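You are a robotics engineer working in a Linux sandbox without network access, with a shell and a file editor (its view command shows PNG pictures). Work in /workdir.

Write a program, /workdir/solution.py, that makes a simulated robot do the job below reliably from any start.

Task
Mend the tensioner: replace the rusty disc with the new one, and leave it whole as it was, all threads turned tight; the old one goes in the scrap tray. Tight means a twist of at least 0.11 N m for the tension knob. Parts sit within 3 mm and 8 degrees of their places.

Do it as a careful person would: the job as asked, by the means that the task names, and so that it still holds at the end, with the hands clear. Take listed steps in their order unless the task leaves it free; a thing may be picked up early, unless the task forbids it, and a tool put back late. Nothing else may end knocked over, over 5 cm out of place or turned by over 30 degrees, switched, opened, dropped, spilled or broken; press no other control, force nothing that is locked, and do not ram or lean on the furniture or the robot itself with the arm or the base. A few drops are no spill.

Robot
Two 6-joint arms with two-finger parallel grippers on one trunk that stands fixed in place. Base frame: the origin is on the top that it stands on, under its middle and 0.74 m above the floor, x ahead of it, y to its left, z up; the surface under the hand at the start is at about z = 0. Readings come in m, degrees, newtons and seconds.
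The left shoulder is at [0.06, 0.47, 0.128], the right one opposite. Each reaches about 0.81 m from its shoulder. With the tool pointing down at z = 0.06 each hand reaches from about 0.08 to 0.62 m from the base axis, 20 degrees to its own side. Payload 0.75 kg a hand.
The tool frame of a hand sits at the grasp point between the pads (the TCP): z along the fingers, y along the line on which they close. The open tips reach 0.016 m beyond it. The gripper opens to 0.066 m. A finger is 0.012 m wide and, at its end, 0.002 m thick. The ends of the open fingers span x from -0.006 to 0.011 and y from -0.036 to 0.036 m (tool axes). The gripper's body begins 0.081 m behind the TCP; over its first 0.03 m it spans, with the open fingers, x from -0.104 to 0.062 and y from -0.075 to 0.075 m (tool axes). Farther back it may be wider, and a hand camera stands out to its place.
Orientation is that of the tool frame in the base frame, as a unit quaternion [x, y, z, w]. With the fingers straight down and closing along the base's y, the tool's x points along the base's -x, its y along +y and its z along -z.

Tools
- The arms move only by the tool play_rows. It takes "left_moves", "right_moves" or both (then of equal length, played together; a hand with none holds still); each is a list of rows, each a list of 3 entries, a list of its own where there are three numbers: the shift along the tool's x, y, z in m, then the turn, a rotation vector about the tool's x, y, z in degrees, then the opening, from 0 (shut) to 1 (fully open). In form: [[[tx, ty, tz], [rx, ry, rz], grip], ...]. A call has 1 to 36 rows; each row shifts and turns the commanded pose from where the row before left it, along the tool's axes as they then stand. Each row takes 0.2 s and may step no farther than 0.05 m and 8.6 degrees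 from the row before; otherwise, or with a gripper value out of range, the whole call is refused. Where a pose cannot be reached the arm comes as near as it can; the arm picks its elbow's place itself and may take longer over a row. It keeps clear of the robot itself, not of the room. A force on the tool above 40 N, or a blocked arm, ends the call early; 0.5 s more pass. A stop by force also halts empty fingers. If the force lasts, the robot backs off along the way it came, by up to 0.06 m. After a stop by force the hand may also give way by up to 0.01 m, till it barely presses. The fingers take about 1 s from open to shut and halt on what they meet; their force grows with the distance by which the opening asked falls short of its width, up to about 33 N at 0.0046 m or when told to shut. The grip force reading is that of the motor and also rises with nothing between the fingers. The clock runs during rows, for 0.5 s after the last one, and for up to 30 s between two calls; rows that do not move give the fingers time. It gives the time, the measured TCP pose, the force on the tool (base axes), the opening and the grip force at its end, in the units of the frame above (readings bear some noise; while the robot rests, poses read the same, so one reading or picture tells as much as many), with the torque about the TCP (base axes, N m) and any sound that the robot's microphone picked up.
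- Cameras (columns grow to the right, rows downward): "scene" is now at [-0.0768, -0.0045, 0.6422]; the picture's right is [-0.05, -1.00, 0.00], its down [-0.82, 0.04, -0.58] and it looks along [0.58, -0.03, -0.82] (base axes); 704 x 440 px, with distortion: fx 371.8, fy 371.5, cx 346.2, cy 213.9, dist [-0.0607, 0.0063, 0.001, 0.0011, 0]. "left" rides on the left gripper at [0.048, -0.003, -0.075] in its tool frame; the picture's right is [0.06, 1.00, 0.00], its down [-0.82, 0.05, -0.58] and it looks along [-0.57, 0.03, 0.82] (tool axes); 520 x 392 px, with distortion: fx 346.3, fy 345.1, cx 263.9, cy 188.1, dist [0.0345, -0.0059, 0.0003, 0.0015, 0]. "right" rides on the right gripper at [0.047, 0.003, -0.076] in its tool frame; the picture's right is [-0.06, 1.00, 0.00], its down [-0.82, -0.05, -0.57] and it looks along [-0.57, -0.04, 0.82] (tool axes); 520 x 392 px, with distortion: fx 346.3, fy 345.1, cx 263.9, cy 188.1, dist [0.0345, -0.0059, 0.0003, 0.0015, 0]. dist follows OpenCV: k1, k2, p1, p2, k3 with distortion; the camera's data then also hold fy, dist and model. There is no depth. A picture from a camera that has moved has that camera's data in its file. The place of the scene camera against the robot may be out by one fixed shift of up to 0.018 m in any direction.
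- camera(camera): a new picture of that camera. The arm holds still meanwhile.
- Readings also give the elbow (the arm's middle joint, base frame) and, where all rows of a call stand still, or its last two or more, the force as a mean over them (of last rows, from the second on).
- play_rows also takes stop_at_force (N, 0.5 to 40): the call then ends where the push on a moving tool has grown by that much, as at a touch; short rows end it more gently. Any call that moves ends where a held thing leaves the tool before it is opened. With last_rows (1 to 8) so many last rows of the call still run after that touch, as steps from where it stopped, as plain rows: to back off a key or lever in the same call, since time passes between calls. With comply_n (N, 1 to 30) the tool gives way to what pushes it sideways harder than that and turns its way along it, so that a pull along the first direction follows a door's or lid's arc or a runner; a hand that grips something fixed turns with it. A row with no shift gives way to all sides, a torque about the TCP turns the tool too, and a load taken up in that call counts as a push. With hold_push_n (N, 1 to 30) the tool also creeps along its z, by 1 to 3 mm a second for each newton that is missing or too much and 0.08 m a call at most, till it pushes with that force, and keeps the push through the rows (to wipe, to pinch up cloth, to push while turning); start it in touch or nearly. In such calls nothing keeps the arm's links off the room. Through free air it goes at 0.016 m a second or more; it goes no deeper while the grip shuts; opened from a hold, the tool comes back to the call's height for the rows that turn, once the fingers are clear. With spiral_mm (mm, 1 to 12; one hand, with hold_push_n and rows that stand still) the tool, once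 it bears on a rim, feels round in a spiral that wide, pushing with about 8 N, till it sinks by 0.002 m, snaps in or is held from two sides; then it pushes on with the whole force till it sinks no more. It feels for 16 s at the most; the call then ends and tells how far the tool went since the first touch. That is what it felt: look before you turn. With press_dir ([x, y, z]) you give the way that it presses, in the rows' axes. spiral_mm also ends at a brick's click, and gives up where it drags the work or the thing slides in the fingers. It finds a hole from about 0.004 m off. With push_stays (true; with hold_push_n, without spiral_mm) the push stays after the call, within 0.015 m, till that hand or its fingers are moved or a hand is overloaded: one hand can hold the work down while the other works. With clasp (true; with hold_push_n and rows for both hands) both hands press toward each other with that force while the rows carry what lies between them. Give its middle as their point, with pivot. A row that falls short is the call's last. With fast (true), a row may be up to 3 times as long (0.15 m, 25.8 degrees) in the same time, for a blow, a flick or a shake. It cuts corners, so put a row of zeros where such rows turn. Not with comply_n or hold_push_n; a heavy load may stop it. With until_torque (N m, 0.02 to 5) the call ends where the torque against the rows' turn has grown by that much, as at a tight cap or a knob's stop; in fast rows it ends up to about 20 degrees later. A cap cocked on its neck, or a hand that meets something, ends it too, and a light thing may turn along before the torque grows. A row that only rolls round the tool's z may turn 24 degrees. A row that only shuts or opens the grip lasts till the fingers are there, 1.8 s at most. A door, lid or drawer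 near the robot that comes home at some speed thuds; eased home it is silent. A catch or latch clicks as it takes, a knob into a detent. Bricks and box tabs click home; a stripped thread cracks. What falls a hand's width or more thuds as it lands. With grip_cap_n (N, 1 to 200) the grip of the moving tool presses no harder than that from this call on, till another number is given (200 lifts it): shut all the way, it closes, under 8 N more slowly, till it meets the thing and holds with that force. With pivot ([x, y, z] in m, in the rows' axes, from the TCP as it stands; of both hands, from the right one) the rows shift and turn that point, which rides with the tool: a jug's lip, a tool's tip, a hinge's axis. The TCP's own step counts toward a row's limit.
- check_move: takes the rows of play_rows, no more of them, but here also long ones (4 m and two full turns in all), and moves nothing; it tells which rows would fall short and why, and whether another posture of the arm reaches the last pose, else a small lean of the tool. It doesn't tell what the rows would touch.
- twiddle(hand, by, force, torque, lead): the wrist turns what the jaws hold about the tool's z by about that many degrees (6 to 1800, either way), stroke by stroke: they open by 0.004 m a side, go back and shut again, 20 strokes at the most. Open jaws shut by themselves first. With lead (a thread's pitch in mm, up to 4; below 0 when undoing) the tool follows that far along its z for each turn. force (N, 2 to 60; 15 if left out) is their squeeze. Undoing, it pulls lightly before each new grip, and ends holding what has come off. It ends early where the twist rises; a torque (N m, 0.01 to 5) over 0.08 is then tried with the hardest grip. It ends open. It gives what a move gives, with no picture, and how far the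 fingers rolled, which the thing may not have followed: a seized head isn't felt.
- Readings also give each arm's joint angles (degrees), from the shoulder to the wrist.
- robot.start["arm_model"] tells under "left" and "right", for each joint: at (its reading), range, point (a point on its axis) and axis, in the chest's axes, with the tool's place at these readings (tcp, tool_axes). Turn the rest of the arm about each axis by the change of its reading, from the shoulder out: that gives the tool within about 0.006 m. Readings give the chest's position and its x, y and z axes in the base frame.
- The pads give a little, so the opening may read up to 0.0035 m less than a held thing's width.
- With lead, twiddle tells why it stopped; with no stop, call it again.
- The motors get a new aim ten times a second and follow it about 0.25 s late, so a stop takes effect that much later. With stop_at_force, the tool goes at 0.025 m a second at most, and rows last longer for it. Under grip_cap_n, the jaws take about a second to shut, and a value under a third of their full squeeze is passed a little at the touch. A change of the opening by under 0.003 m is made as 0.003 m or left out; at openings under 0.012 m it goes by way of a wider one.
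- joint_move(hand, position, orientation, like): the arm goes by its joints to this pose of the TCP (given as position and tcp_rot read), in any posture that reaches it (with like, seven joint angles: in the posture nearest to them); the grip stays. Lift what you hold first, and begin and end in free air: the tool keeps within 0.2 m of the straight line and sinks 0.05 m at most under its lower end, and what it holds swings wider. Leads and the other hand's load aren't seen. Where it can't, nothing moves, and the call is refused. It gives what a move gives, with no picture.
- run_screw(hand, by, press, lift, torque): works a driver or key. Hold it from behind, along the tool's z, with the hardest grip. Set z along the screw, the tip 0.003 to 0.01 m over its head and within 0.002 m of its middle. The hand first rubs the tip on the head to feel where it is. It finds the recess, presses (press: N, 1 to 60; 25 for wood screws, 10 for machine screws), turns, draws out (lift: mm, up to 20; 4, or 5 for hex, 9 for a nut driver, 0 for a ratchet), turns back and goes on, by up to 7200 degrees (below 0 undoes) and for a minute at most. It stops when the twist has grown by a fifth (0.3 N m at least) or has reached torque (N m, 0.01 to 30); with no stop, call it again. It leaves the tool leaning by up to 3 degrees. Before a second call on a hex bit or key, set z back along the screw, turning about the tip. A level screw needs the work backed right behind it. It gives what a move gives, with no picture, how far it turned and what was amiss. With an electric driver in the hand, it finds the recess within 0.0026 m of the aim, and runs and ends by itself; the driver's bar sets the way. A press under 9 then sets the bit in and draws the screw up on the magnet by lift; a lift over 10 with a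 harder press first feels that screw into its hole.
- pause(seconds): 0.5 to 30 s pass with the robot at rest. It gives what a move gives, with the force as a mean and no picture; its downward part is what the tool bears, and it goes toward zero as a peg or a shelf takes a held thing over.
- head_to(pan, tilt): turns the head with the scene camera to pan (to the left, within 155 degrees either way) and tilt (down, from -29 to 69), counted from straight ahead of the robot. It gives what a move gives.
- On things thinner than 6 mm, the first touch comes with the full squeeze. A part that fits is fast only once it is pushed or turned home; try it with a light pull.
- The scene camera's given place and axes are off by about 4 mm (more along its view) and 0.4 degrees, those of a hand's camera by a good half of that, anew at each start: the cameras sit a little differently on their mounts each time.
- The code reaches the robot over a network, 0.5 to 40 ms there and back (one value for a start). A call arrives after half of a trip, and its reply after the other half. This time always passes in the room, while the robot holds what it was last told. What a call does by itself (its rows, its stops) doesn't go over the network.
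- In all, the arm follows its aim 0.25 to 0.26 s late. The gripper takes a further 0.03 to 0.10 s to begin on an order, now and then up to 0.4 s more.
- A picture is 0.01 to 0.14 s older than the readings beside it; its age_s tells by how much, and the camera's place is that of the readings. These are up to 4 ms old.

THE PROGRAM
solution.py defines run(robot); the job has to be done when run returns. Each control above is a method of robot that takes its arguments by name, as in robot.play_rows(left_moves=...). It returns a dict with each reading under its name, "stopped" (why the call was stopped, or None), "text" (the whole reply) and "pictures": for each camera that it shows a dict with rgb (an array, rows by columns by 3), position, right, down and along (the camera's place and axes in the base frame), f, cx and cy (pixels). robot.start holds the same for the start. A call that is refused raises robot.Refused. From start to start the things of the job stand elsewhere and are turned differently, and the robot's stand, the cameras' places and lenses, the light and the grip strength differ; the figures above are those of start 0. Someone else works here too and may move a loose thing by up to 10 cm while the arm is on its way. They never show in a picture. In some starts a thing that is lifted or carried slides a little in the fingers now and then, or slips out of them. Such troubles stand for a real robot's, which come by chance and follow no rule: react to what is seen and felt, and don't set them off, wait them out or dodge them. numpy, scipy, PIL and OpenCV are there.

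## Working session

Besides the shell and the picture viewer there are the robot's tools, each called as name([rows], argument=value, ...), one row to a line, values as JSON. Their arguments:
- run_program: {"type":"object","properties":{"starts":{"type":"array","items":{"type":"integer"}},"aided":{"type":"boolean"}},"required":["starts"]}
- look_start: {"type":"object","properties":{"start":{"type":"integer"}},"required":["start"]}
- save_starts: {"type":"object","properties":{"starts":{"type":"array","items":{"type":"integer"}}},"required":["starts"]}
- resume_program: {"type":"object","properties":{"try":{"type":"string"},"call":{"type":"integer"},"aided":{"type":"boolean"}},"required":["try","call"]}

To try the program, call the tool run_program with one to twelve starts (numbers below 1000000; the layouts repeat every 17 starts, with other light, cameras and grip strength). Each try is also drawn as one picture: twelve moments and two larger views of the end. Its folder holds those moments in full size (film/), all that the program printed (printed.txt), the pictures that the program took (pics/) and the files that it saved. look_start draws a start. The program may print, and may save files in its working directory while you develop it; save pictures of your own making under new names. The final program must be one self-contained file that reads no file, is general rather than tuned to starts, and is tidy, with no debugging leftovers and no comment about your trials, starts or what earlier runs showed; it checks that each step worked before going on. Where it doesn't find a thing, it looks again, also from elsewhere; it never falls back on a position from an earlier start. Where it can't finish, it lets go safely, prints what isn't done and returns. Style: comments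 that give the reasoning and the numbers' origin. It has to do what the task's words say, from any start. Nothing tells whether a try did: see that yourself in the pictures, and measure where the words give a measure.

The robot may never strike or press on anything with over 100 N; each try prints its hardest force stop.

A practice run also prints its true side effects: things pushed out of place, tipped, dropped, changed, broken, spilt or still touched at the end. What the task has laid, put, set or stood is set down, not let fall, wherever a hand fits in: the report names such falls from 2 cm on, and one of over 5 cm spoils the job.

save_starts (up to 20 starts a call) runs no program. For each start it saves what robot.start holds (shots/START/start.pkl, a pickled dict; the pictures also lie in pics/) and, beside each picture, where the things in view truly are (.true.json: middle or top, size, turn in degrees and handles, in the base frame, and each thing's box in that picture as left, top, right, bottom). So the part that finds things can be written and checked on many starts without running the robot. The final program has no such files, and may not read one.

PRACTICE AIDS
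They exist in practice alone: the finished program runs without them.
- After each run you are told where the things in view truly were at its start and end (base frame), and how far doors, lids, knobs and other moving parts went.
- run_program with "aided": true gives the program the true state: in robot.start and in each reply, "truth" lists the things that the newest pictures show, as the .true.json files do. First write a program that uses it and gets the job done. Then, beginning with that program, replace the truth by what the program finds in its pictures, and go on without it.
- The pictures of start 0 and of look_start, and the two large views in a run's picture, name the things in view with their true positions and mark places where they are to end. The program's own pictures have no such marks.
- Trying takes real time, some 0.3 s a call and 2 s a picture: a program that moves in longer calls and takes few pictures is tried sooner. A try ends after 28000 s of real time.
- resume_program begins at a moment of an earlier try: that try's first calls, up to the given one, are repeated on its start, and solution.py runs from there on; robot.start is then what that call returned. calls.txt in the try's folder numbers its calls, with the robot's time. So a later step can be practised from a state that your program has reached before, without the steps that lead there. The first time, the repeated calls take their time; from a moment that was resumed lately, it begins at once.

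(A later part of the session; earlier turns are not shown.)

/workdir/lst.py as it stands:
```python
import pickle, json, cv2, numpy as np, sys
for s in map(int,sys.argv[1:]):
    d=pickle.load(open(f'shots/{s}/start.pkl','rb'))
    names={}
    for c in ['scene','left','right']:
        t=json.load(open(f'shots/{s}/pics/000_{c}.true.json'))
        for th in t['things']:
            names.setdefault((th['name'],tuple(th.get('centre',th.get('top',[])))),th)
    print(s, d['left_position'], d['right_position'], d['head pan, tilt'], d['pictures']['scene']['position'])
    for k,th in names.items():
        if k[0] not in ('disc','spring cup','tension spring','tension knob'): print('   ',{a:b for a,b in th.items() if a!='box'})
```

```bash
cd /workdir; python3 lst.py 17 18 19 20 21 22 23 24 25 26 27 28 29 30 31 32 33 41 58 1007 | sed -e "s/'size': \[[^]]*\], //; s/'name': //; s/'centre': //; s/'foot_top_z'.*//" | paste -sd' ' | sed -e 's/ \([0-9]\+ \[0\.[23]\)/\n\1/g' | tr -s ' '
```

```text
17 [0.2697, 0.108, 0.3311] [0.2576, -0.1338, 0.3083] [12.6, 65.4] [-0.0935 0.0148 0.6281] {'tensioner deck', [0.315, -0.04, 0.051], 'yaw': -90.0, 'tilt': 0, {'new disc', [0.256, -0.211, 0.021], 'yaw': 89.0, 'tilt': 0, 
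18 [0.3, 0.4696, 0.3293] [0.294, -0.198, 0.3334] [0.6, 56.0] [-0.0783 0.0007 0.6403] {'tensioner deck', [0.265, -0.09, 0.051], 'yaw': -90.0, 'tilt': 0, {'new disc', [0.227, -0.264, 0.021], 'yaw': 93.0, 'tilt': 0, 
19 [0.2846, 0.0592, 0.3071] [0.3048, -0.287, 0.3088] [-16.5, 58.1] [-0.0842 -0.0224 0.6375] {'tensioner deck', [0.265, -0.09, 0.051], 'yaw': -90.0, 'tilt': 0, {'new disc', [0.217, -0.256, 0.021], 'yaw': 89.0, 'tilt': 0, 
20 [0.2722, 0.1022, 0.3078] [0.2607, -0.1272, 0.3086] [-13.2, 46.6] [-0.0692 -0.0212 0.6549] {'tensioner deck', [0.315, -0.04, 0.051], 'yaw': -90.0, 'tilt': 0, {'new disc', [0.257, -0.28, 0.021], 'yaw': 90.0, 'tilt': 0, 
21 [0.3971, 0.4709, 0.3023] [0.3069, -0.178, 0.308] [-21.7, 66.4] [-0.0981 -0.0246 0.6269] {'tensioner deck', [0.215, -0.04, 0.051], 'yaw': -90.0, 'tilt': 0, {'new disc', [0.176, -0.23, 0.021], 'yaw': 90.0, 'tilt': 0, {'rusty disc', [0.215, -0.07, 0.057], 'yaw': -90.0, 'tilt': 0, 
22 [0.3969, 0.4698, 0.3051] [0.3092, -0.1736, 0.3078] [4.4, 58.7] [-0.0821 0.006 0.6366] {'tensioner deck', [0.216, -0.039, 0.061], 'yaw': -93.0, 'tilt': 5, {'new disc', [0.156, -0.253, 0.021], 'yaw': 88.0, 'tilt': 0, 
23 [0.2767, 0.0873, 0.3078] [0.3073, -0.1766, 0.3084] [-13.3, 62.2] [-0.0889 -0.0168 0.6321] {'tensioner deck', [0.265, -0.04, 0.051], 'yaw': -90.0, 'tilt': 0, {'new disc', [0.213, -0.182, 0.021], 'yaw': 89.0, 'tilt': 0, 
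24 [0.3967, 0.4703, 0.3054] [0.2889, -0.2054, 0.3084] [21.7, 66.4] [-0.0981 0.0246 0.6269] {'tensioner deck', [0.274, -0.092, 0.055], 'yaw': -86.0, 'tilt': 8, {'new disc', [0.235, -0.222, 0.023], 'yaw': 87.0, 'tilt': 21, 
25 [0.2784, 0.084, 0.3074] [0.2567, -0.1355, 0.3085] [5.2, 55.5] [-0.0778 0.0076 0.6412] {'tensioner deck', [0.315, -0.041, 0.059], 'yaw': -90.0, 'tilt': 4, {'new disc', [0.276, -0.289, 0.021], 'yaw': 90.0, 'tilt': 0, 
26 [0.3969, 0.47, 0.3048] [0.2891, -0.2048, 0.3089] [4.2, 68.8] [-0.0973 0.0045 0.6243] {'tensioner deck', [0.265, -0.09, 0.051], 'yaw': -90.0, 'tilt': 0, {'new disc', [0.184, -0.271, 0.021], 'yaw': 85.0, 'tilt': 0, 
27 [0.2831, 0.0631, 0.3072] [0.2606, -0.1274, 0.3076] [-6.5, 59.9] [-0.0841 -0.0086 0.635 ] {'tensioner deck', [0.215, -0.04, 0.051], 'yaw': -90.0, 'tilt': 0, {'new disc', [0.165, -0.244, 0.021], 'yaw': 89.0, 'tilt': 0, 
28 [0.3968, 0.4696, 0.3035] [0.2864, -0.2091, 0.3086] [7.9, 59.3] [-0.0835 0.0107 0.6358] {'tensioner deck', [0.215, -0.04, 0.051], 'yaw': -90.0, 'tilt': 0, {'new disc', [0.161, -0.261, 0.021], 'yaw': 90.0, 'tilt': 0, 
29 [0.2815, 0.0736, 0.3073] [0.3027, -0.1848, 0.3086] [-21.2, 54.8] [-0.0823 -0.0302 0.6422] {'tensioner deck', [0.315, -0.04, 0.051], 'yaw': -90.0, 'tilt': 0, {'new disc', [0.221, -0.257, 0.021], 'yaw': 84.0, 'tilt': 0, 
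30 [0.3971, 0.4706, 0.3043] [0.2882, -0.2064, 0.3085] [-21.0, 59.9] [-0.0887 -0.0274 0.6349] {'tensioner deck', [0.315, -0.09, 0.06], 'yaw': -90.0, 'tilt': 5, {'new disc', [0.269, -0.343, 0.021], 'yaw': 89.0, 'tilt': 0, 
31 [0.397, 0.4697, 0.3043] [0.3066, -0.1784, 0.3084] [-14.9, 64.9] [-0.0934 -0.0178 0.6286] {'tensioner deck', [0.215, -0.04, 0.051], 'yaw': -90.0, 'tilt': 0, {'new disc', [0.185, -0.24, 0.021], 'yaw': 90.0, 'tilt': 0, 
32 [0.3969, 0.4704, 0.3053] [0.292, -0.2007, 0.309] [-10.9, 60.9] [-0.0864 -0.0142 0.6337] {'tensioner deck', [0.265, -0.09, 0.051], 'yaw': -90.0, 'tilt': 0, {'new disc', [0.227, -0.234, 0.021], 'yaw': 91.0, 'tilt': 0, 
33 [0.3971, 0.4698, 0.304] [0.2996, -0.1895, 0.3092] [-15.6, 61.8] [-0.089 -0.0198 0.6325] {'tensioner deck', [0.315, -0.09, 0.051], 'yaw': -90.0, 'tilt': 0, {'new disc', [0.281, -0.282, 0.021], 'yaw': 93.0, 'tilt': 0, 
41 [0.3967, 0.4705, 0.3056] [0.3284, -0.3033, 0.3088] [-5.8, 48.3] [-0.0692 -0.0092 0.652 ] {'tensioner deck', [0.274, -0.092, 0.055], 'yaw': -86.0, 'tilt': 8, {'new disc', [0.235, -0.222, 0.023], 'yaw': 87.0, 'tilt': 21, 
58 [0.397, 0.4702, 0.3057] [0.2774, -0.2205, 0.309] [5.5, 52.3] [-0.0738 0.0083 0.6458] {'tensioner deck', [0.274, -0.092, 0.055], 'yaw': -86.0, 'tilt': 8, {'new disc', [0.235, -0.222, 0.023], 'yaw': 87.0, 'tilt': 21, 
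1007 [0.2791, 0.0816, 0.307] [0.2875, -0.207, 0.3087] [17.7, 61.6] [-0.0895 0.0224 0.6329] {'tensioner deck', [0.215, -0.04, 0.051], 'yaw': -90.0, 'tilt': 0, {'new disc', [0.176, -0.23, 0.021], 'yaw': 90.0, 'tilt': 0, 
```

```bash
mkdir -p /workdir/dev; cd /workdir; cat > dev/base0.py <<'E'
import numpy as np, pickle
from scipy.spatial.transform import Rotation as Rot
np.set_printoptions(precision=4, suppress=True, linewidth=200)
LOG=[]
class Rec:
    def __init__(s, robot): s.r=robot; s.start=robot.start; s.Refused=robot.Refused; LOG.append(('start',{},robot.start))
    def __getattr__(s, name):
        f=getattr(s.r,name)
        def g(**k):
            r=f(**k); LOG.append((name,k,r)); return r
        return g
def down(yaw=0, pitch=0, roll=0):
    return Rot.from_euler('z', yaw, degrees=True)*Rot.from_euler('x', roll, degrees=True)*Rot.from_euler('y', 180+pitch, degrees=True)
class Arm:
    def __init__(s, robot, h='right'):
        s.robot=robot; s.h=h; s.r=robot.start
        s.p=np.array(s.r[h+'_position']); s.R=Rot.from_quat(s.r[h+'_tcp_rot']); s.g=1.0
    def rows(s,p,R,step=0.03,turn=7):
        rv=(s.R.inv()*R).as_rotvec(); p=np.array(p,float)
        n=int(max(1,np.ceil(np.linalg.norm(p-s.p)/step),np.ceil(np.degrees(np.linalg.norm(rv))/turn)))
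        rows=[[list((s.R*Rot.from_rotvec(rv*i/n)).inv().apply((p-s.p)/n)),list(np.degrees(rv)/n),s.g] for i in range(n)]
        s.p,s.R=p,R
        return rows
    def play(s,rows,**k):
        s.r=s.robot.play_rows(**{s.h+'_moves':rows},**k)
        if s.r['stopped'] or 'out of reach' in s.r['text']: print('!!',s.r['stopped'],[l for l in s.r['text'].split('\n') if 'reach' in l])
        return s.r
    def go(s,p,R=None,step=0.03,**k):
        return s.play(s.rows(p,s.R if R is None else R,step),**k)
    def pos(s): return np.array(s.r[s.h+'_position'])
    def rot(s): return Rot.from_quat(s.r[s.h+'_tcp_rot'])
    def show(s,tag=''):
        print(tag,'t',s.r['time'],'cmd',s.p,'err mm',(s.pos()-s.p)*1000,'deg',np.degrees((s.rot()*s.R.inv()).as_rotvec()).round(2),'F',s.r[s.h+'_contact_force'],'w',s.r[s.h+'_grip_width'])
    def pic(s):
        s.r=s.robot.camera(camera=s.h); return s.r['pictures'][s.h]
def run(robot):
    try: main(Rec(robot))
    finally: pickle.dump(LOG,open('log.pkl','wb'))
E
cat > dev/e1.py <<'E'
def main(robot):
    a=Arm(robot)
    P=np.array([0.265,-0.12,0.16])
    a.go(P,down()); a.show()
    print(robot.check_move(right_moves=[[[0,0,0],[0,0,0],1]])['text'])
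    print(robot.check_move(right_moves=[[[0,0,-0.9],[0,0,0],1]])['text'])
    a.go(P); a.show('still')
    a.r=robot.pause(seconds=3); a.show('pause')
    for ax in (2,0,1):
        for d in [2,4,6,8,10,14,18,16,14,10,6,2,-2,-6,-10,-6,-2,0]:
            q=P.copy(); q[ax]+=d/1000
            a.go(q); a.show()
    for amp in (0.012,0.008):
        rows=[]
        for k in range(10):
            rows+=a.rows(P+np.array([0.3,0.3,1])*amp*(-1)**k*(1-k/10),a.R)
        rows+=a.rows(P,a.R)
        a.play(rows); a.show('dither')
    r=a.pic()
    print([k for k in a.r], a.r['text'])
E
cat dev/base0.py dev/e1.py > solution.py
```

```text
(no output)
```

run_program(starts=[1])

```text
start 1: the program ran to its end; ended at 51 s after 62 calls; force stops 0; side effects: none; picture: runs/004_start1/film.png
truly, at the start (base frame, m): tensioner deck middle [0.265, -0.09, 0.051], turned -90.0 degrees; disc middle [0.265, 0.0, 0.053], turned -90.0 degrees; disc middle [0.265, 0.0, 0.057], turned -90.0 degrees; spring cup middle [0.265, 0.0, 0.062], turned -90.0 degrees; disc middle [0.265, -0.06, 0.053], turned -90.0 degrees; disc middle [0.265, -0.06, 0.057], turned -90.0 degrees; spring cup middle [0.265, -0.06, 0.062], turned -90.0 degrees; tension spring middle [0.265, -0.06, 0.071], turned -90.0 degrees; disc middle [0.265, -0.12, 0.053], turned -90.0 degrees; new disc middle [0.227, -0.265, 0.021], turned 93.0 degrees; spring cup middle [0.265, -0.12, 0.062], turned -90.0 degrees; disc middle [0.265, -0.18, 0.053], turned -90.0 degrees; disc middle [0.265, -0.18, 0.057], turned -90.0 degrees; spring cup middle [0.265, -0.18, 0.062], turned -90.0 degrees; tension knob middle [0.265, 0.0, 0.09], turned -90.0 degrees; tension knob middle [0.265, -0.06, 0.09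], turned -90.0 degrees
truly, at the end (base frame, m): tensioner deck middle [0.265, -0.09, 0.051], turned -90.0 degrees; disc middle [0.265, 0.0, 0.053], turned -90.0 degrees; disc middle [0.265, 0.0, 0.057], turned -90.0 degrees; spring cup middle [0.265, 0.0, 0.062], turned -90.0 degrees; tension spring middle [0.265, 0.0, 0.071], turned -90.0 degrees; disc middle [0.265, -0.06, 0.053], turned -90.0 degrees; disc middle [0.265, -0.06, 0.057], turned -90.0 degrees; spring cup middle [0.265, -0.06, 0.062], turned -90.0 degrees; tension spring middle [0.265, -0.06, 0.071], turned -90.0 degrees; disc middle [0.265, -0.12, 0.053], turned -90.0 degrees; new disc middle [0.227, -0.265, 0.021], turned 93.0 degrees; spring cup middle [0.265, -0.12, 0.062], turned -90.0 degrees; disc middle [0.265, -0.18, 0.053], turned -90.0 degrees; disc middle [0.265, -0.18, 0.057], turned -90.0 degrees; spring cup middle [0.265, -0.18, 0.062], turned -90.0 degrees; tension spring middle [0.265, -0.18, 0.071], turned -90.0 degrees
066
 t 31.9 cmd [ 0.263 -0.12   0.16 ] err mm [-0.9  0.2 -7. ] deg [-1.03  0.46 -0.11] F [-0.6, -0.7, -1.7] w 0.066
 t 32.7 cmd [ 0.265 -0.12   0.16 ] err mm [-1.6 -0.2 -6.5] deg [-0.92  0.34 -0.11] F [-1.4, -0.7, -1.3] w 0.066
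 t 33.4 cmd [ 0.265 -0.118  0.16 ] err mm [-0.6 -0.7 -4.2] deg [-0.46  0.23 -0.11] F [-1.4, -1.1, -1.6] w 0.066
 t 34.1 cmd [ 0.265 -0.116  0.16 ] err mm [ 0.1 -1.6 -2.6] deg [-0.34  0.11 -0.11] F [-1.2, -2.1, -1.7] w 0.066
 t 34.9 cmd [ 0.265 -0.114  0.16 ] err mm [ 0.5 -2.4 -0.6] deg [-0.11  0.   -0.11] F [-1.2, -2.7, -0.9] w 0.066
 t 35.6 cmd [ 0.265 -0.112  0.16 ] err mm [ 0.9 -2.5  1.3] deg [ 0.23 -0.23 -0.11] F [-1.4, -3.6, -0.8] w 0.066
 t 36.3 cmd [ 0.265 -0.11   0.16 ] err mm [ 0.7 -1.9  2.5] deg [ 0.23 -0.23  0.  ] F [-1.9, -3.3, -1.1] w 0.066
 t 37.1 cmd [ 0.265 -0.106  0.16 ] err mm [ 0.2 -2.3  2.3] deg [ 0.23 -0.23  0.  ] F [-2.0, -3.1, -0.6] w 0.066
 t 37.8 cmd [ 0.265 -0.102  0.16 ] err mm [ 0.6 -1.8  1.2] deg [ 0.23 -0.23 -0.11] F [-1.4, -3.2, -1.3] w 0.066
 t 38.5 cmd [ 0.265 -0.104  0.16 ] err mm [0.6 0.3 1.3] deg [ 0.23 -0.23 -0.11] F [-0.9, -1.1, -0.7] w 0.066
 t 39.3 cmd [ 0.265 -0.106  0.16 ] err mm [0.6 2.2 1.2] deg [ 0.23 -0.23 -0.11] F [-0.1, 0.7, 0.4] w 0.066
 t 40.0 cmd [ 0.265 -0.11   0.16 ] err mm [-0.2  1.7 -3.8] deg [-0.57  0.34 -0.11] F [2.4, 2.5, 1.3] w 0.066
 t 40.7 cmd [ 0.265 -0.114  0.16 ] err mm [-0.8  2.2 -8.8] deg [-1.26  0.57 -0.11] F [1.1, 3.8, -0.1] w 0.066
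 t 41.5 cmd [ 0.265 -0.118  0.16 ] err mm [ 0.   2.  -9.5] deg [-1.26  0.69 -0.11] F [1.2, 4.1, 0.7] w 0.066
 t 42.2 cmd [ 0.265 -0.122  0.16 ] err mm [ 0.9  2.2 -8.7] deg [-1.26  0.69 -0.11] F [1.2, 4.2, 1.4] w 0.066
 t 42.9 cmd [ 0.265 -0.126  0.16 ] err mm [ 0.4  1.5 -9.4] deg [-1.26  0.69 -0.11] F [2.1, 3.9, 0.8] w 0.066
 t 43.7 cmd [ 0.265 -0.13   0.16 ] err mm [-0.7  2.3 -9. ] deg [-1.26  0.57 -0.11] F [2.3, 3.7, 0.2] w 0.066
 t 44.4 cmd [ 0.265 -0.126  0.16 ] err mm [-0.6 -1.5 -8.6] deg [-1.15  0.57 -0.11] F [-1.5, -0.8, -2.0] w 0.066
 t 45.1 cmd [ 0.265 -0.122  0.16 ] err mm [ 0.4 -1.8 -3.8] deg [-0.34  0.23 -0.11] F [-0.8, -2.6, -1.5] w 0.066
 t 45.9 cmd [ 0.265 -0.12   0.16 ] err mm [ 0.3 -1.9 -1.7] deg [-0.11  0.   -0.11] F [-2.1, -2.8, -1.3] w 0.066
dither t 48.6 cmd [ 0.265 -0.12   0.16 ] err mm [ 0.4 -0.5  0.6] deg [ 0.   -0.11 -0.11] F [0.1, -2.0, -0.3] w 0.066
dither t 51.3 cmd [ 0.265 -0.12   0.16 ] err mm [ 0.5 -0.4  0.6] deg [ 0.   -0.11 -0.11] F [-1.3, -1.5, 0.5] w 0.066
['stopped', 'text', 'taken', 'pictures'] taken
```

```bash
cd /workdir; ls runs/004_start1; head -48 runs/004_start1/printed.txt | cut -c1-400
```

```text
calls.txt
film
film.png
log.pkl
pics
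printed.txt
solution.py
 t 1.9 cmd [ 0.265 -0.12   0.16 ] err mm [ 1.3 -1.   6.8] deg [ 0.46 -0.34 -0.11] F [0.2, 0.5, 2.2] w 0.066
every row is in reach
right hand would fall short: row 1 (row 1: joint 5 at its end (1 is at the shoulder); short by 0.696 m and 0.0 degrees; no clear posture reaches the last pose from here)
still t 2.7 cmd [ 0.265 -0.12   0.16 ] err mm [ 1.4 -0.8  6. ] deg [ 0.46 -0.34 -0.11] F [0.8, -0.2, 2.8] w 0.066
pause t 6.3 cmd [ 0.265 -0.12   0.16 ] err mm [ 1.1 -0.9  4.8] deg [ 0.46 -0.34 -0.11] F [0.0, 0.3, 1.1] w 0.066
 t 7.0 cmd [ 0.265 -0.12   0.162] err mm [ 0.9 -0.7  2.7] deg [ 0.46 -0.23 -0.11] F [-1.5, -3.5, -0.4] w 0.066
 t 7.7 cmd [ 0.265 -0.12   0.164] err mm [ 0.  -1.2  1.4] deg [ 0.23 -0.11 -0.11] F [-1.9, -2.9, -1.5] w 0.066
 t 8.5 cmd [ 0.265 -0.12   0.166] err mm [ 0.5 -0.8  0.8] deg [ 0.23 -0.11 -0.11] F [-2.2, -2.9, -0.5] w 0.066
 t 9.2 cmd [ 0.265 -0.12   0.168] err mm [ 0.1 -1.1 -0.9] deg [ 0.11 -0.11 -0.11] F [-1.7, -2.8, -2.0] w 0.066
 t 9.9 cmd [ 0.265 -0.12   0.17 ] err mm [ 0.  -0.8 -0.5] deg [ 0.    0.   -0.11] F [-2.1, -3.1, -1.9] w 0.066
 t 10.7 cmd [ 0.265 -0.12   0.174] err mm [-0.1 -1.  -2.1] deg [-0.11  0.   -0.11] F [-1.2, -3.3, -2.1] w 0.066
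 t 11.4 cmd [ 0.265 -0.12   0.178] err mm [ 0.  -0.6 -2.5] deg [-0.23  0.11 -0.11] F [-1.0, -2.3, -1.4] w 0.066
 t 12.1 cmd [ 0.265 -0.12   0.176] err mm [ 0.  -0.6 -0.3] deg [-0.23  0.11 -0.11] F [-0.2, -1.2, -1.4] w 0.066
 t 12.9 cmd [ 0.265 -0.12   0.174] err mm [0.4 0.  1.5] deg [ 0.    0.   -0.11] F [0.5, 1.3, 2.0] w 0.066
 t 13.6 cmd [ 0.265 -0.12   0.17 ] err mm [0.7 0.4 4.1] deg [ 0.23 -0.23 -0.11] F [1.4, 1.4, 1.2] w 0.066
 t 14.3 cmd [ 0.265 -0.12   0.166] err mm [1.1 1.2 5. ] deg [ 0.57 -0.34 -0.11] F [0.6, 0.4, 1.4] w 0.066
 t 15.1 cmd [ 0.265 -0.12   0.162] err mm [0.6 0.5 5.2] deg [ 0.46 -0.34 -0.11] F [-0.8, -0.2, 1.4] w 0.066
 t 15.8 cmd [ 0.265 -0.12   0.158] err mm [0.8 0.4 5.7] deg [ 0.46 -0.46 -0.11] F [-0.1, 0.9, 1.2] w 0.066
 t 16.5 cmd [ 0.265 -0.12   0.154] err mm [1.2 1.4 6.1] deg [ 0.57 -0.46 -0.11] F [1.3, 0.9, 2.0] w 0.066
 t 17.3 cmd [ 0.265 -0.12   0.15 ] err mm [0.7 0.5 6.3] deg [ 0.46 -0.34 -0.11] F [0.2, 0.2, 1.1] w 0.066
 t 18.0 cmd [ 0.265 -0.12   0.154] err mm [0.7 0.3 2.1] deg [ 0.34 -0.34 -0.11] F [0.3, -0.3, -0.5] w 0.066
 t 18.7 cmd [ 0.265 -0.12   0.158] err mm [-0.1 -1.1 -0.4] deg [ 0.    0.   -0.11] F [-1.3, -2.3, -2.1] w 0.066
 t 19.5 cmd [ 0.265 -0.12   0.16 ] err mm [-0.1 -1.2 -1.1] deg [-0.11  0.   -0.11] F [-1.5, -2.4, -0.1] w 0.066
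 t 20.2 cmd [ 0.267 -0.12   0.16 ] err mm [-1.8 -0.6  0.1] deg [ 0.   -0.11 -0.11] F [-1.2, -2.7, -1.0] w 0.066
 t 20.9 cmd [ 0.269 -0.12   0.16 ] err mm [-1.5 -1.   1.4] deg [ 0.11 -0.11 -0.11] F [-1.9, -3.0, -1.1] w 0.066
 t 21.7 cmd [ 0.271 -0.12   0.16 ] err mm [-1.5 -0.5  1.4] deg [ 0.23 -0.23 -0.11] F [-1.8, -3.6, -1.6] w 0.066
 t 22.4 cmd [ 0.273 -0.12   0.16 ] err mm [-1.4 -1.2  1.4] deg [ 0.23 -0.23 -0.11] F [-1.7, -3.1, -1.4] w 0.066
 t 23.1 cmd [ 0.275 -0.12   0.16 ] err mm [-2.2 -0.6  1.4] deg [ 0.23 -0.23 -0.11] F [-3.4, -4.4, -2.1] w 0.066
 t 23.9 cmd [ 0.279 -0.12   0.16 ] err mm [-1.4 -1.   2.1] deg [ 0.23 -0.23 -0.11] F [-2.4, -3.5, -1.1] w 0.066
 t 24.6 cmd [ 0.283 -0.12   0.16 ] err mm [-1.5 -1.1  2.3] deg [ 0.23 -0.23 -0.11] F [-2.3, -3.2, -1.3] w 0.066
 t 25.3 cmd [ 0.281 -0.12   0.16 ] err mm [ 0.6 -1.   2.3] deg [ 0.23 -0.23 -0.11] F [-0.7, -1.4, -0.5] w 0.066
 t 26.1 cmd [ 0.279 -0.12   0.16 ] err mm [1.  0.  2.2] deg [ 0.23 -0.23 -0.11] F [0.4, 0.1, 0.0] w 0.066
 t 26.8 cmd [ 0.275 -0.12   0.16 ] err mm [2.3 0.7 1.1] deg [ 0.11 -0.11  0.  ] F [0.8, 2.2, 1.5] w 0.066
 t 27.5 cmd [ 0.271 -0.12   0.16 ] err mm [ 1.4  0.9 -1.9] deg [-0.34  0.23 -0.11] F [2.4, 2.4, 1.3] w 0.066
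 t 28.3 cmd [ 0.267 -0.12   0.16 ] err mm [ 1.9  0.4 -5. ] deg [-0.8   0.46 -0.11] F [2.4, 2.6, 1.4] w 0.066
 t 29.0 cmd [ 0.263 -0.12   0.16 ] err mm [ 1.6  0.5 -7.3] deg [-1.03  0.57 -0.11] F [2.0, 3.9, 0.6] w 0.066
 t 29.7 cmd [ 0.259 -0.12   0.16 ] err mm [ 2.1  1.3 -8.6] deg [-1.26  0.69 -0.11] F [2.0, 3.6, 0.4] w 0.066
 t 30.5 cmd [ 0.255 -0.12   0.16 ] err mm [ 2.4  1.4 -8.8] deg [-1.26  0.69 -0.11] F [2.9, 4.5, 0.1] w 0.066
 t 31.2 cmd [ 0.259 -0.12   0.16 ] err mm [-1.7  0.9 -8.9] deg [-1.26  0.57 -0.11] F [0.3, 1.3, -0.9] w 0.066
 t 31.9 cmd [ 0.263 -0.12   0.16 ] err mm [-0.9  0.2 -7. ] deg [-1.03  0.46 -0.11] F [-0.6, -0.7, -1.7] w 0.066
 t 32.7 cmd [ 0.265 -0.12   0.16 ] err mm [-1.6 -0.2 -6.5] deg [-0.92  0.34 -0.11] F [-1.4, -0.7, -1.3] w 0.066
 t 33.4 cmd [ 0.265 -0.118  0.16 ] err mm [-0.6 -0.7 -4.2] deg [-0.46  0.23 -0.11] F [-1.4, -1.1, -1.6] w 0.066
 t 34.1 cmd [ 0.265 -0.116  0.16 ] err mm [ 0.1 -1.6 -2.6] deg [-0.34  0.11 -0.11] F [-1.2, -2.1, -1.7] w 0.066
 t 34.9 cmd [ 0.265 -0.114  0.16 ] err mm [ 0.5 -2.4 -0.6] deg [-0.11  0.   -0.11] F [-1.2, -2.7, -0.9] w 0.066
 t 35.6 cmd [ 0.265 -0.112  0.16 ] err mm [ 0.9 -2.5  1.3] deg [ 0.23 -0.23 -0.11] F [-1.4, -3.6, -0.8] w 0.066
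 t 36.3 cmd [ 0.265 -0.11   0.16 ] err mm [ 0.7 -1.9  2.5] deg [ 0.23 -0.23  0.  ] F [-1.9, -3.3, -1.1] w 0.066
 t 37.1 cmd [ 0.265 -0.106  0.16 ] err mm [ 0.2 -2.3  2.3] deg [ 0.23 -0.23  0.  ] F [-2.0, -3.1, -0.6] w 0.066
 t 37.8 cmd [ 0.265 -0.102  0.16 ] err mm [ 0.6 -1.8  1.2] deg [ 0.23 -0.23 -0.11] F [-1.4, -3.2, -1.3] w 0.066
```

```bash
cd /workdir; cat > dev/kin.py <<'E'
import numpy as np
from scipy.spatial.transform import Rotation as Rot
J=[0,1,3,4,5,6]
class Kin:
    def __init__(s,start,h='right'):
        m=start['arm_model'][h]
        s.at=np.radians(np.array(m['at'])[J]); c=np.array(start['chest position'])
        s.pt=np.array(m['point'])[J]+c; s.ax=np.array(m['axis'])[J]; s.ax/=np.linalg.norm(s.ax,axis=1)[:,None]
        s.tcp=np.array(m['tcp'])+c; s.R0=Rot.from_matrix(np.array(m['tool_axes']).T)
    def fk(s,q,jac=False):
        R=np.eye(3); t=np.zeros(3); P=[];A=[]
        for i in range(6):
            p=R@s.pt[i]+t; a=R@s.ax[i]; P.append(p);A.append(a)
            Ri=Rot.from_rotvec(a*(q[i]-s.at[i])).as_matrix()
            R=Ri@R; t=Ri@(t-p)+p
        p=R@s.tcp+t; Rr=Rot.from_matrix(R)*s.R0
        if jac:
            return p,Rr,np.array([np.r_[np.cross(a,p-o),a] for a,o in zip(A,P)]).T
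        return p,Rr
    def ik(s,p,R,q):
        q=q.copy()
        for _ in range(30):
            p1,R1,Jm=s.fk(q,True)
            e=np.r_[p-p1,(R*R1.inv()).as_rotvec()]
            if np.abs(e).max()<1e-7: break
            q+=np.clip(np.linalg.solve(Jm.T@Jm+1e-8*np.eye(6),Jm.T@e),-.3,.3)
        return q
E
cat > dev/an1.py <<'E'
import pickle,sys; sys.path.insert(0,'dev')
from kin import *
np.set_printoptions(precision=2, suppress=True, linewidth=200)
L=pickle.load(open('runs/004_start1/log.pkl','rb'))
st=L[0][2]; K=Kin(st)
p=np.array(st['right_position']); R=Rot.from_quat(st['right_tcp_rot'])
for n,k,r in L[1:]:
    if n!='play_rows': continue
    for t,rv,g in k['right_moves']:
        p=p+R.apply(t); R=R*Rot.from_rotvec(np.radians(rv))
    q=np.radians(np.array(r['right_joint angles'])[J])
    pf,Rf=K.fk(q); qc=K.ik(p,R,q)
    qm=K.ik(np.array(r['right_position']),Rot.from_quat(r['right_tcp_rot']),q)
    print(((p-[.265,-.12,.16])*1000).round(0),'fk-read',((pf-r['right_position'])*1000).round(1),'qc-q',np.degrees(qc-q),'qc-qm',np.degrees(qc-qm))
E
python3 dev/an1.py | awk 'NR%2==1'
```

```text
[-0.  0.  0.] fk-read [-0.   0.3 -0.2] qc-q [ 0.24  0.63  0.43 -0.06 -0.43  0.19] qc-qm [ 0.2   0.63  0.45  0.06 -0.51  0.07]
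[-0.  0.  2.] fk-read [0.1 0.2 0. ] qc-q [0.14 0.36 0.03 0.04 0.03 0.09] qc-qm [ 0.18  0.45 -0.09 -0.04  0.16  0.07]
[-0.  0.  6.] fk-read [ 0.1 -0.4 -0.5] qc-q [ 0.14  0.23 -0.27  0.04  0.16 -0.  ] qc-qm [ 0.13  0.28 -0.22 -0.02  0.2   0.02]
[-0.  0. 10.] fk-read [ 0.   0.1 -0.1] qc-q [ 0.04  0.12 -0.28  0.04  0.19 -0.  ] qc-qm [ 0.06  0.12 -0.26 -0.    0.14 -0.06]
[-0.  0. 18.] fk-read [-0.1 -0.3 -0.4] qc-q [ 0.04 -0.09 -0.44  0.04  0.26 -0.  ] qc-qm [ 0.03 -0.13 -0.3   0.02  0.18 -0.08]
[-0.  0. 14.] fk-read [0.1 0.  0.1] qc-q [ 0.04  0.01  0.3   0.04 -0.28 -0.  ] qc-qm [ 0.05 -0.    0.29 -0.   -0.29 -0.07]
[-0.  0.  6.] fk-read [ 0.1  0.1 -0.1] qc-q [ 0.04  0.23  0.63  0.04 -0.24 -0.  ] qc-qm [ 0.04  0.28  0.57  0.01 -0.19 -0.07]
[-0.  0. -2.] fk-read [-0.2 -0.1 -0. ] qc-q [ 0.04  0.49  0.42  0.04 -0.29 -0.01] qc-qm [-0.01  0.46  0.47  0.17 -0.31 -0.16]
[ -0.   0. -10.] fk-read [0.1 0.  0.1] qc-q [ 0.04  0.49  0.57  0.04 -0.44 -0.01] qc-qm [ 0.02  0.46  0.59  0.07 -0.48 -0.11]
[-0.  0. -2.] fk-read [-0.1 -0.  -0.2] qc-q [ 0.04  0.19 -0.38  0.04  0.21 -0.01] qc-qm [ 0.07  0.17 -0.32 -0.    0.14 -0.05]
[2. 0. 0.] fk-read [0.1 0.3 0.4] qc-q [-0.21  0.32 -0.33  0.04  0.14 -0.25] qc-qm [-0.22  0.31 -0.41  0.1   0.15 -0.36]
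[6. 0. 0.] fk-read [-0.3 -0.2 -0.4] qc-q [-0.19  0.4  -0.36  0.04  0.09 -0.33] qc-qm [-0.18  0.48 -0.39  0.08  0.23 -0.31]
[10.  0.  0.] fk-read [-0.2  0.1 -0.5] qc-q [-0.27  0.49 -0.51  0.04  0.24 -0.41] qc-qm [-0.26  0.57 -0.51  0.08  0.26 -0.38]
[18.  0.  0.] fk-read [ 0.1  0.  -0.2] qc-q [-0.11  0.6  -0.43  0.04  0.16 -0.25] qc-qm [-0.13  0.61 -0.41  0.07  0.11 -0.25]
[14.  0.  0.] fk-read [ 0.6  0.1 -0.3] qc-q [ 0.16  0.09  0.24  0.04 -0.    0.02] qc-qm [ 0.08  0.18  0.18  0.07 -0.04 -0.04]
[6. 0. 0.] fk-read [-0.  -0.4 -0.1] qc-q [ 0.11 -0.6   0.44  0.04 -0.31 -0.03] qc-qm [ 0.11 -0.62  0.49 -0.02 -0.28 -0.  ]
[-2.  0.  0.] fk-read [-0.2  0.4  0.2] qc-q [ 0.08 -1.36  0.49  0.04 -0.4   0.04] qc-qm [ 0.15 -1.26  0.32  0.02 -0.23  0.03]
[-10.   0.   0.] fk-read [-0.1 -0.1 -0.1] qc-q [ 0.17 -1.7   0.6   0.04 -0.37  0.13] qc-qm [ 0.19 -1.71  0.62  0.02 -0.35  0.08]
[-2.  0.  0.] fk-read [-0.3  0.5  0.3] qc-q [-0.22 -0.86 -0.11  0.04  0.   -0.26] qc-qm [-0.18 -0.93 -0.08  0.12 -0.11 -0.32]
[-0.  2.  0.] fk-read [ 0.1 -0.1  0.1] qc-q [-0.02 -0.35 -0.32  0.04  0.09 -0.16] qc-qm [-0.04 -0.31 -0.39  0.03  0.19 -0.16]
[-0.  6.  0.] fk-read [-0.2  0.4  0.1] qc-q [ 0.16  0.3  -0.52  0.04  0.24  0.12] qc-qm [ 0.2   0.26 -0.48  0.06  0.12  0.08]
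[-0. 10.  0.] fk-read [-0.2  0.5  0.3] qc-q [ 0.14  0.56 -0.24  0.04  0.1   0.09] qc-qm [ 0.17  0.53 -0.26  0.09  0.04  0.16]
[-0. 18.  0.] fk-read [-0.1 -0.3 -0.3] qc-q [ 0.17  0.49 -0.51  0.04  0.25  0.13] qc-qm [ 0.15  0.49 -0.46  0.09  0.28  0.02]
[-0. 14.  0.] fk-read [0.1 0.1 0.3] qc-q [-0.09 -0.18  0.53  0.04 -0.03 -0.23] qc-qm [-0.12 -0.18  0.48  0.09  0.01 -0.25]
[-0.  6.  0.] fk-read [ 0.4  0.2 -0. ] qc-q [-0.24 -1.5   0.38  0.04 -0.16 -0.38] qc-qm [-0.31 -1.5   0.38  0.13 -0.26 -0.45]
[-0. -2.  0.] fk-read [-0.1  0.4  0.1] qc-q [-0.11 -1.7   0.67  0.04 -0.35 -0.25] qc-qm [-0.07 -1.69  0.64  0.04 -0.38 -0.19]
[ -0. -10.   0.] fk-read [ 0.   0.2 -0.4] qc-q [-0.29 -1.58  0.32  0.04 -0.11 -0.44] qc-qm [-0.33 -1.53  0.32  0.15 -0.16 -0.48]
[-0. -2.  0.] fk-read [-0.2  0.6  0.2] qc-q [ 0.09 -0.2  -0.43  0.04  0.25  0.05] qc-qm [ 0.19 -0.15 -0.53 -0.02  0.27  0.08]
[-0.  0.  0.] fk-read [0.2 0.1 0.4] qc-q [ 0.04  0.13  0.03  0.14 -0.03 -0.01] qc-qm [ 0.04  0.1  -0.02  0.1  -0.02 -0.1 ]
```

```bash
cd /workdir; cat > dev/e2.py <<'E'
def main(robot):
    a=Arm(robot)
    P=np.array([0.265,-0.12,0.0])
    def view(p,R):
        a.go(p,R); a.show(); robot.camera(camera='right')
    view(P+[-0.06,0,0.22],down())
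    view(P+[-0.06,0,0.16],down())
    view(P+[-0.03,0,0.16],down())
    view(P+[-0.03,0,0.125],down())
    view(P+[0,0,0.125],down())
    view(P+[0,0,0.16],down())
    view(P+[0,0,0.125],down(0,12))
    view(P+[0,0,0.125],down(30))
    view(P+[0,0,0.125],down(60))
    view(P+[0,0,0.125],down(90))
    view(P+[0,0,0.125],down(-30))
    view(P+[0,0,0.125],down(-60))
    view(P+[0,0,0.125],down(-90))
    view(P+[0,-0.06,0.125],down())
    view(P+[0,0.09,0.125],down())
    view(P+[-0.03,0.09,0.14],down())
    a.go(P+[-0.03,0,0.14])
    N=np.array([0.227,-0.265,0])
    view(N+[0,0,0.14],down())
    view(N+[0,0,0.08],down())
    view(N+[0,0,0.05],down())
    for g in (0.6,0.47,0.3,0.15,0):
        a.g=g; a.go(a.p); a.show(); robot.camera(camera='right')
    a.g=1
    a.go(N+[0,0,0.14])
    view([0.37,-0.27,0.14],down())
    view([0.37,-0.27,0.06],down())
    a.go([0.37,-0.27,0.16])
    view([0.33,-0.12,0.16],down(0,20))
    robot.camera(camera='scene')
E
cat dev/base0.py dev/e2.py > solution.py
```

```text
(no output)
```

run_program(starts=[1], aided=true)

```text
start 1: the program ran to its end; ended at 42 s after 58 calls; force stops 0; side effects: none; picture: runs/005_start1/film.png
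truly, at the start (base frame, m): tensioner deck middle [0.265, -0.09, 0.051], turned -90.0 degrees; disc middle [0.265, 0.0, 0.053], turned -90.0 degrees; disc middle [0.265, 0.0, 0.057], turned -90.0 degrees; spring cup middle [0.265, 0.0, 0.062], turned -90.0 degrees; disc middle [0.265, -0.06, 0.053], turned -90.0 degrees; disc middle [0.265, -0.06, 0.057], turned -90.0 degrees; spring cup middle [0.265, -0.06, 0.062], turned -90.0 degrees; tension spring middle [0.265, -0.06, 0.071], turned -90.0 degrees; disc middle [0.265, -0.12, 0.053], turned -90.0 degrees; new disc middle [0.227, -0.265, 0.021], turned 93.0 degrees; spring cup middle [0.265, -0.12, 0.062], turned -90.0 degrees; disc middle [0.265, -0.18, 0.053], turned -90.0 degrees; disc middle [0.265, -0.18, 0.057], turned -90.0 degrees; spring cup middle [0.265, -0.18, 0.062], turned -90.0 degrees; tension knob middle [0.265, 0.0, 0.09], turned -90.0 degrees; tension knob middle [0.265, -0.06, 0.09], turned -90.0 degrees
truly, at the end (base frame, m): tensioner deck middle [0.265, -0.09, 0.051], turned -90.0 degrees; disc middle [0.265, 0.0, 0.053], turned -90.0 degrees; disc middle [0.265, 0.0, 0.057], turned -90.0 degrees; spring cup middle [0.265, 0.0, 0.062], turned -90.0 degrees; tension spring middle [0.265, 0.0, 0.071], turned -90.0 degrees; disc middle [0.265, -0.06, 0.053], turned -90.0 degrees; disc middle [0.265, -0.06, 0.057], turned -90.0 degrees; spring cup middle [0.265, -0.06, 0.062], turned -90.0 degrees; tension spring middle [0.265, -0.06, 0.071], turned -90.0 degrees; disc middle [0.265, -0.12, 0.053], turned -90.0 degrees; new disc middle [0.227, -0.265, 0.021], turned 93.0 degrees; spring cup middle [0.265, -0.12, 0.062], turned -90.0 degrees; disc middle [0.265, -0.18, 0.053], turned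 -90.0 degrees; disc middle [0.265, -0.18, 0.057], turned -90.0 degrees; spring cup middle [0.265, -0.18, 0.062], turned -90.0 degrees; tension spring middle [0.265, -0.18, 0.071], turned -90.0 degrees
.2 cmd [ 0.265 -0.12   0.125] err mm [-3.2  1.1  2.2] deg [ 0.23 -0.34 -0.11] F [-1.4, -3.3, -0.9] w 0.066
 t 6.2 cmd [ 0.265 -0.12   0.16 ] err mm [ -1.3  -0.3 -12.5] deg [-1.26  0.46 -0.11] F [-0.4, -0.4, -2.4] w 0.066
 t 7.2 cmd [ 0.265 -0.12   0.125] err mm [-1.4 -1.2  2.4] deg [ 0.25 -0.86  0.2 ] F [-2.9, -2.2, -0.2] w 0.066
 t 8.8 cmd [ 0.265 -0.12   0.125] err mm [ 2.   0.1 -9. ] deg [-1.48  0.67 -0.57] F [3.3, 3.9, 0.3] w 0.066
 t 10.3 cmd [ 0.265 -0.12   0.125] err mm [ 0.9  0.3 -9. ] deg [-1.37  0.53 -0.25] F [2.0, 3.3, 0.9] w 0.066
 t 11.9 cmd [ 0.265 -0.12   0.125] err mm [ 0.9  0.1 -9.5] deg [-1.3   0.49 -0.49] F [2.5, 2.8, -0.5] w 0.066
 t 16.1 cmd [ 0.265 -0.12   0.125] err mm [ 0.8  0.2 -9. ] deg [-1.08  0.41  0.2 ] F [2.2, 2.7, 1.4] w 0.066
 t 17.8 cmd [ 0.265 -0.12   0.125] err mm [ 0.5 -0.2 -8.7] deg [-1.21  0.43  0.25] F [1.0, 2.2, 0.5] w 0.066
 t 19.3 cmd [ 0.265 -0.12   0.125] err mm [ 0.8 -0.5 -8.3] deg [-1.22  0.41  0.32] F [-0.1, 0.9, -1.4] w 0.066
 t 22.7 cmd [ 0.265 -0.18   0.125] err mm [ 0.   1.6 -6.6] deg [-1.15  0.57 -0.34] F [2.8, 4.4, 0.8] w 0.066
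 t 24.3 cmd [ 0.265 -0.03   0.125] err mm [ 1.8 -3.1  2.5] deg [ 0.23 -0.34  0.  ] F [-2.7, -4.7, -0.9] w 0.066
 t 25.3 cmd [ 0.235 -0.03   0.14 ] err mm [  5.    2.1 -14.6] deg [-1.26  0.23 -0.11] F [2.6, 4.4, 0.1] w 0.066
 t 28.0 cmd [ 0.227 -0.265  0.14 ] err mm [ 1.2  2.2 -2. ] deg [-0.57  0.23 -0.11] F [1.9, 1.9, 0.4] w 0.066
 t 29.2 cmd [ 0.227 -0.265  0.08 ] err mm [2.  1.5 6.2] deg [ 0.57 -0.57 -0.23] F [-0.8, 0.2, 1.3] w 0.066
 t 30.0 cmd [ 0.227 -0.265  0.05 ] err mm [1.4 0.9 6.4] deg [ 0.57 -0.57 -0.23] F [-0.8, 1.0, 1.5] w 0.066
 t 31.2 cmd [ 0.227 -0.265  0.05 ] err mm [1.5 0.8 4.5] deg [ 0.46 -0.46 -0.23] F [-0.1, 0.5, 1.1] w 0.04
 t 32.2 cmd [ 0.227 -0.265  0.05 ] err mm [1.5 0.7 4.2] deg [ 0.46 -0.46 -0.23] F [-1.0, -0.4, 0.5] w 0.031
 t 33.1 cmd [ 0.227 -0.265  0.05 ] err mm [ 2.  -0.1  3.6] deg [ 0.46 -0.46 -0.23] F [0.6, 1.0, 1.8] w 0.02
 t 34.1 cmd [ 0.227 -0.265  0.05 ] err mm [1.1 0.4 3.5] deg [ 0.57 -0.34 -0.23] F [0.3, 1.3, 1.2] w 0.01
 t 35.1 cmd [ 0.227 -0.265  0.05 ] err mm [ 1.9 -0.3  3.4] deg [ 0.46 -0.46 -0.23] F [-0.1, 0.5, 1.1] w 0.0
 t 38.0 cmd [ 0.37 -0.27  0.14] err mm [-4.1  0.3  0.6] deg [ 0.23 -0.34 -0.11] F [-2.4, -0.8, -1.3] w 0.066
 t 39.2 cmd [ 0.37 -0.27  0.06] err mm [0.4 2.4 5.7] deg [ 0.46 -0.57 -0.11] F [0.1, 0.3, 1.4] w 0.066
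 t 42.3 cmd [ 0.33 -0.12  0.16] err mm [ 1.2 -2.1  2.4] deg [-0.11 -0.66  0.02] F [-4.0, -2.6, -1.9] w 0.066
```

```bash
cd /workdir; cat > dev/ld.py <<'E'
import pickle, numpy as np, cv2, glob
from scipy.spatial.transform import Rotation as Rot
np.set_printoptions(precision=4, suppress=True, linewidth=200)
def load(n):
    d=glob.glob(f'/workdir/runs/{n:03d}_*')[0]
    return pickle.load(open(d+'/log.pkl','rb'))
def views(n,cam='right'):
    out=[];last=None
    for name,k,r in load(n):
        if 'right_position' in r: last=r
        if name=='camera' and cam in r['pictures']:
            out.append((r['pictures'][cam],last))
    return out
def sheet(ims,path,cols=3,sc=1.0,labels=None):
    o=[]
    for i,im in enumerate(ims):
        im=cv2.resize(np.ascontiguousarray(im[:,:,::-1]),None,fx=sc,fy=sc,interpolation=cv2.INTER_CUBIC if sc>1 else cv2.INTER_AREA)
        cv2.putText(im,str(labels[i] if labels is not None else i),(3,14),0,0.5,(0,255,255),1); o.append(im)
    H=max(i.shape[0] for i in o);W=max(i.shape[1] for i in o)
    o=[cv2.copyMakeBorder(i,0,H-i.shape[0],0,W-i.shape[1],cv2.BORDER_CONSTANT) for i in o]
    while len(o)%cols: o.append(np.zeros_like(o[0]))
    cv2.imwrite(path,np.vstack([np.hstack(o[i:i+cols]) for i in range(0,len(o),cols)]))
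E
python3 -c "
import sys; sys.path.insert(0,'dev')
from ld import *
V=views(5); print(len(V))
sheet([v[0]['rgb'] for v in V],'pics/a.png',5,0.7)
for p,r in V[::4]:
    R=Rot.from_quat(r['right_tcp_rot']); print(R.inv().apply(p['position']-r['right_position']), R.inv().apply(p['along']),R.inv().apply(p['right']),p['f'],p['dist'])
"
```

```text
27
[ 0.0464  0.0028 -0.0767] [-0.575  -0.0343  0.8174] [-0.0585  0.9983  0.0008] 346.3 [ 0.0345 -0.0059  0.0003  0.0015  0.    ]
[ 0.0457  0.0023 -0.0766] [-0.5743 -0.0341  0.8179] [-0.0594  0.9982 -0.    ] 346.3 [ 0.0345 -0.0059  0.0003  0.0015  0.    ]
[ 0.0472  0.0019 -0.0766] [-0.5748 -0.0346  0.8177] [-0.0598  0.9983 -0.    ] 346.3 [ 0.0345 -0.0059  0.0003  0.0015  0.    ]
[ 0.0464  0.0037 -0.0768] [-0.5734 -0.0337  0.8185] [-0.0608  0.9981 -0.0015] 346.3 [ 0.0345 -0.0059  0.0003  0.0015  0.    ]
[ 0.0466  0.0016 -0.0764] [-0.5746 -0.0344  0.8178] [-0.0596  0.9982 -0.    ] 346.3 [ 0.0345 -0.0059  0.0003  0.0015  0.    ]
[ 0.0461  0.0023 -0.0768] [-0.5751 -0.0344  0.8174] [-0.0585  0.9983  0.0008] 346.3 [ 0.0345 -0.0059  0.0003  0.0015  0.    ]
[ 0.0457  0.0019 -0.0767] [-0.5748 -0.032   0.8176] [-0.0588  0.9982 -0.0022] 346.3 [ 0.0345 -0.0059  0.0003  0.0015  0.    ]
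```

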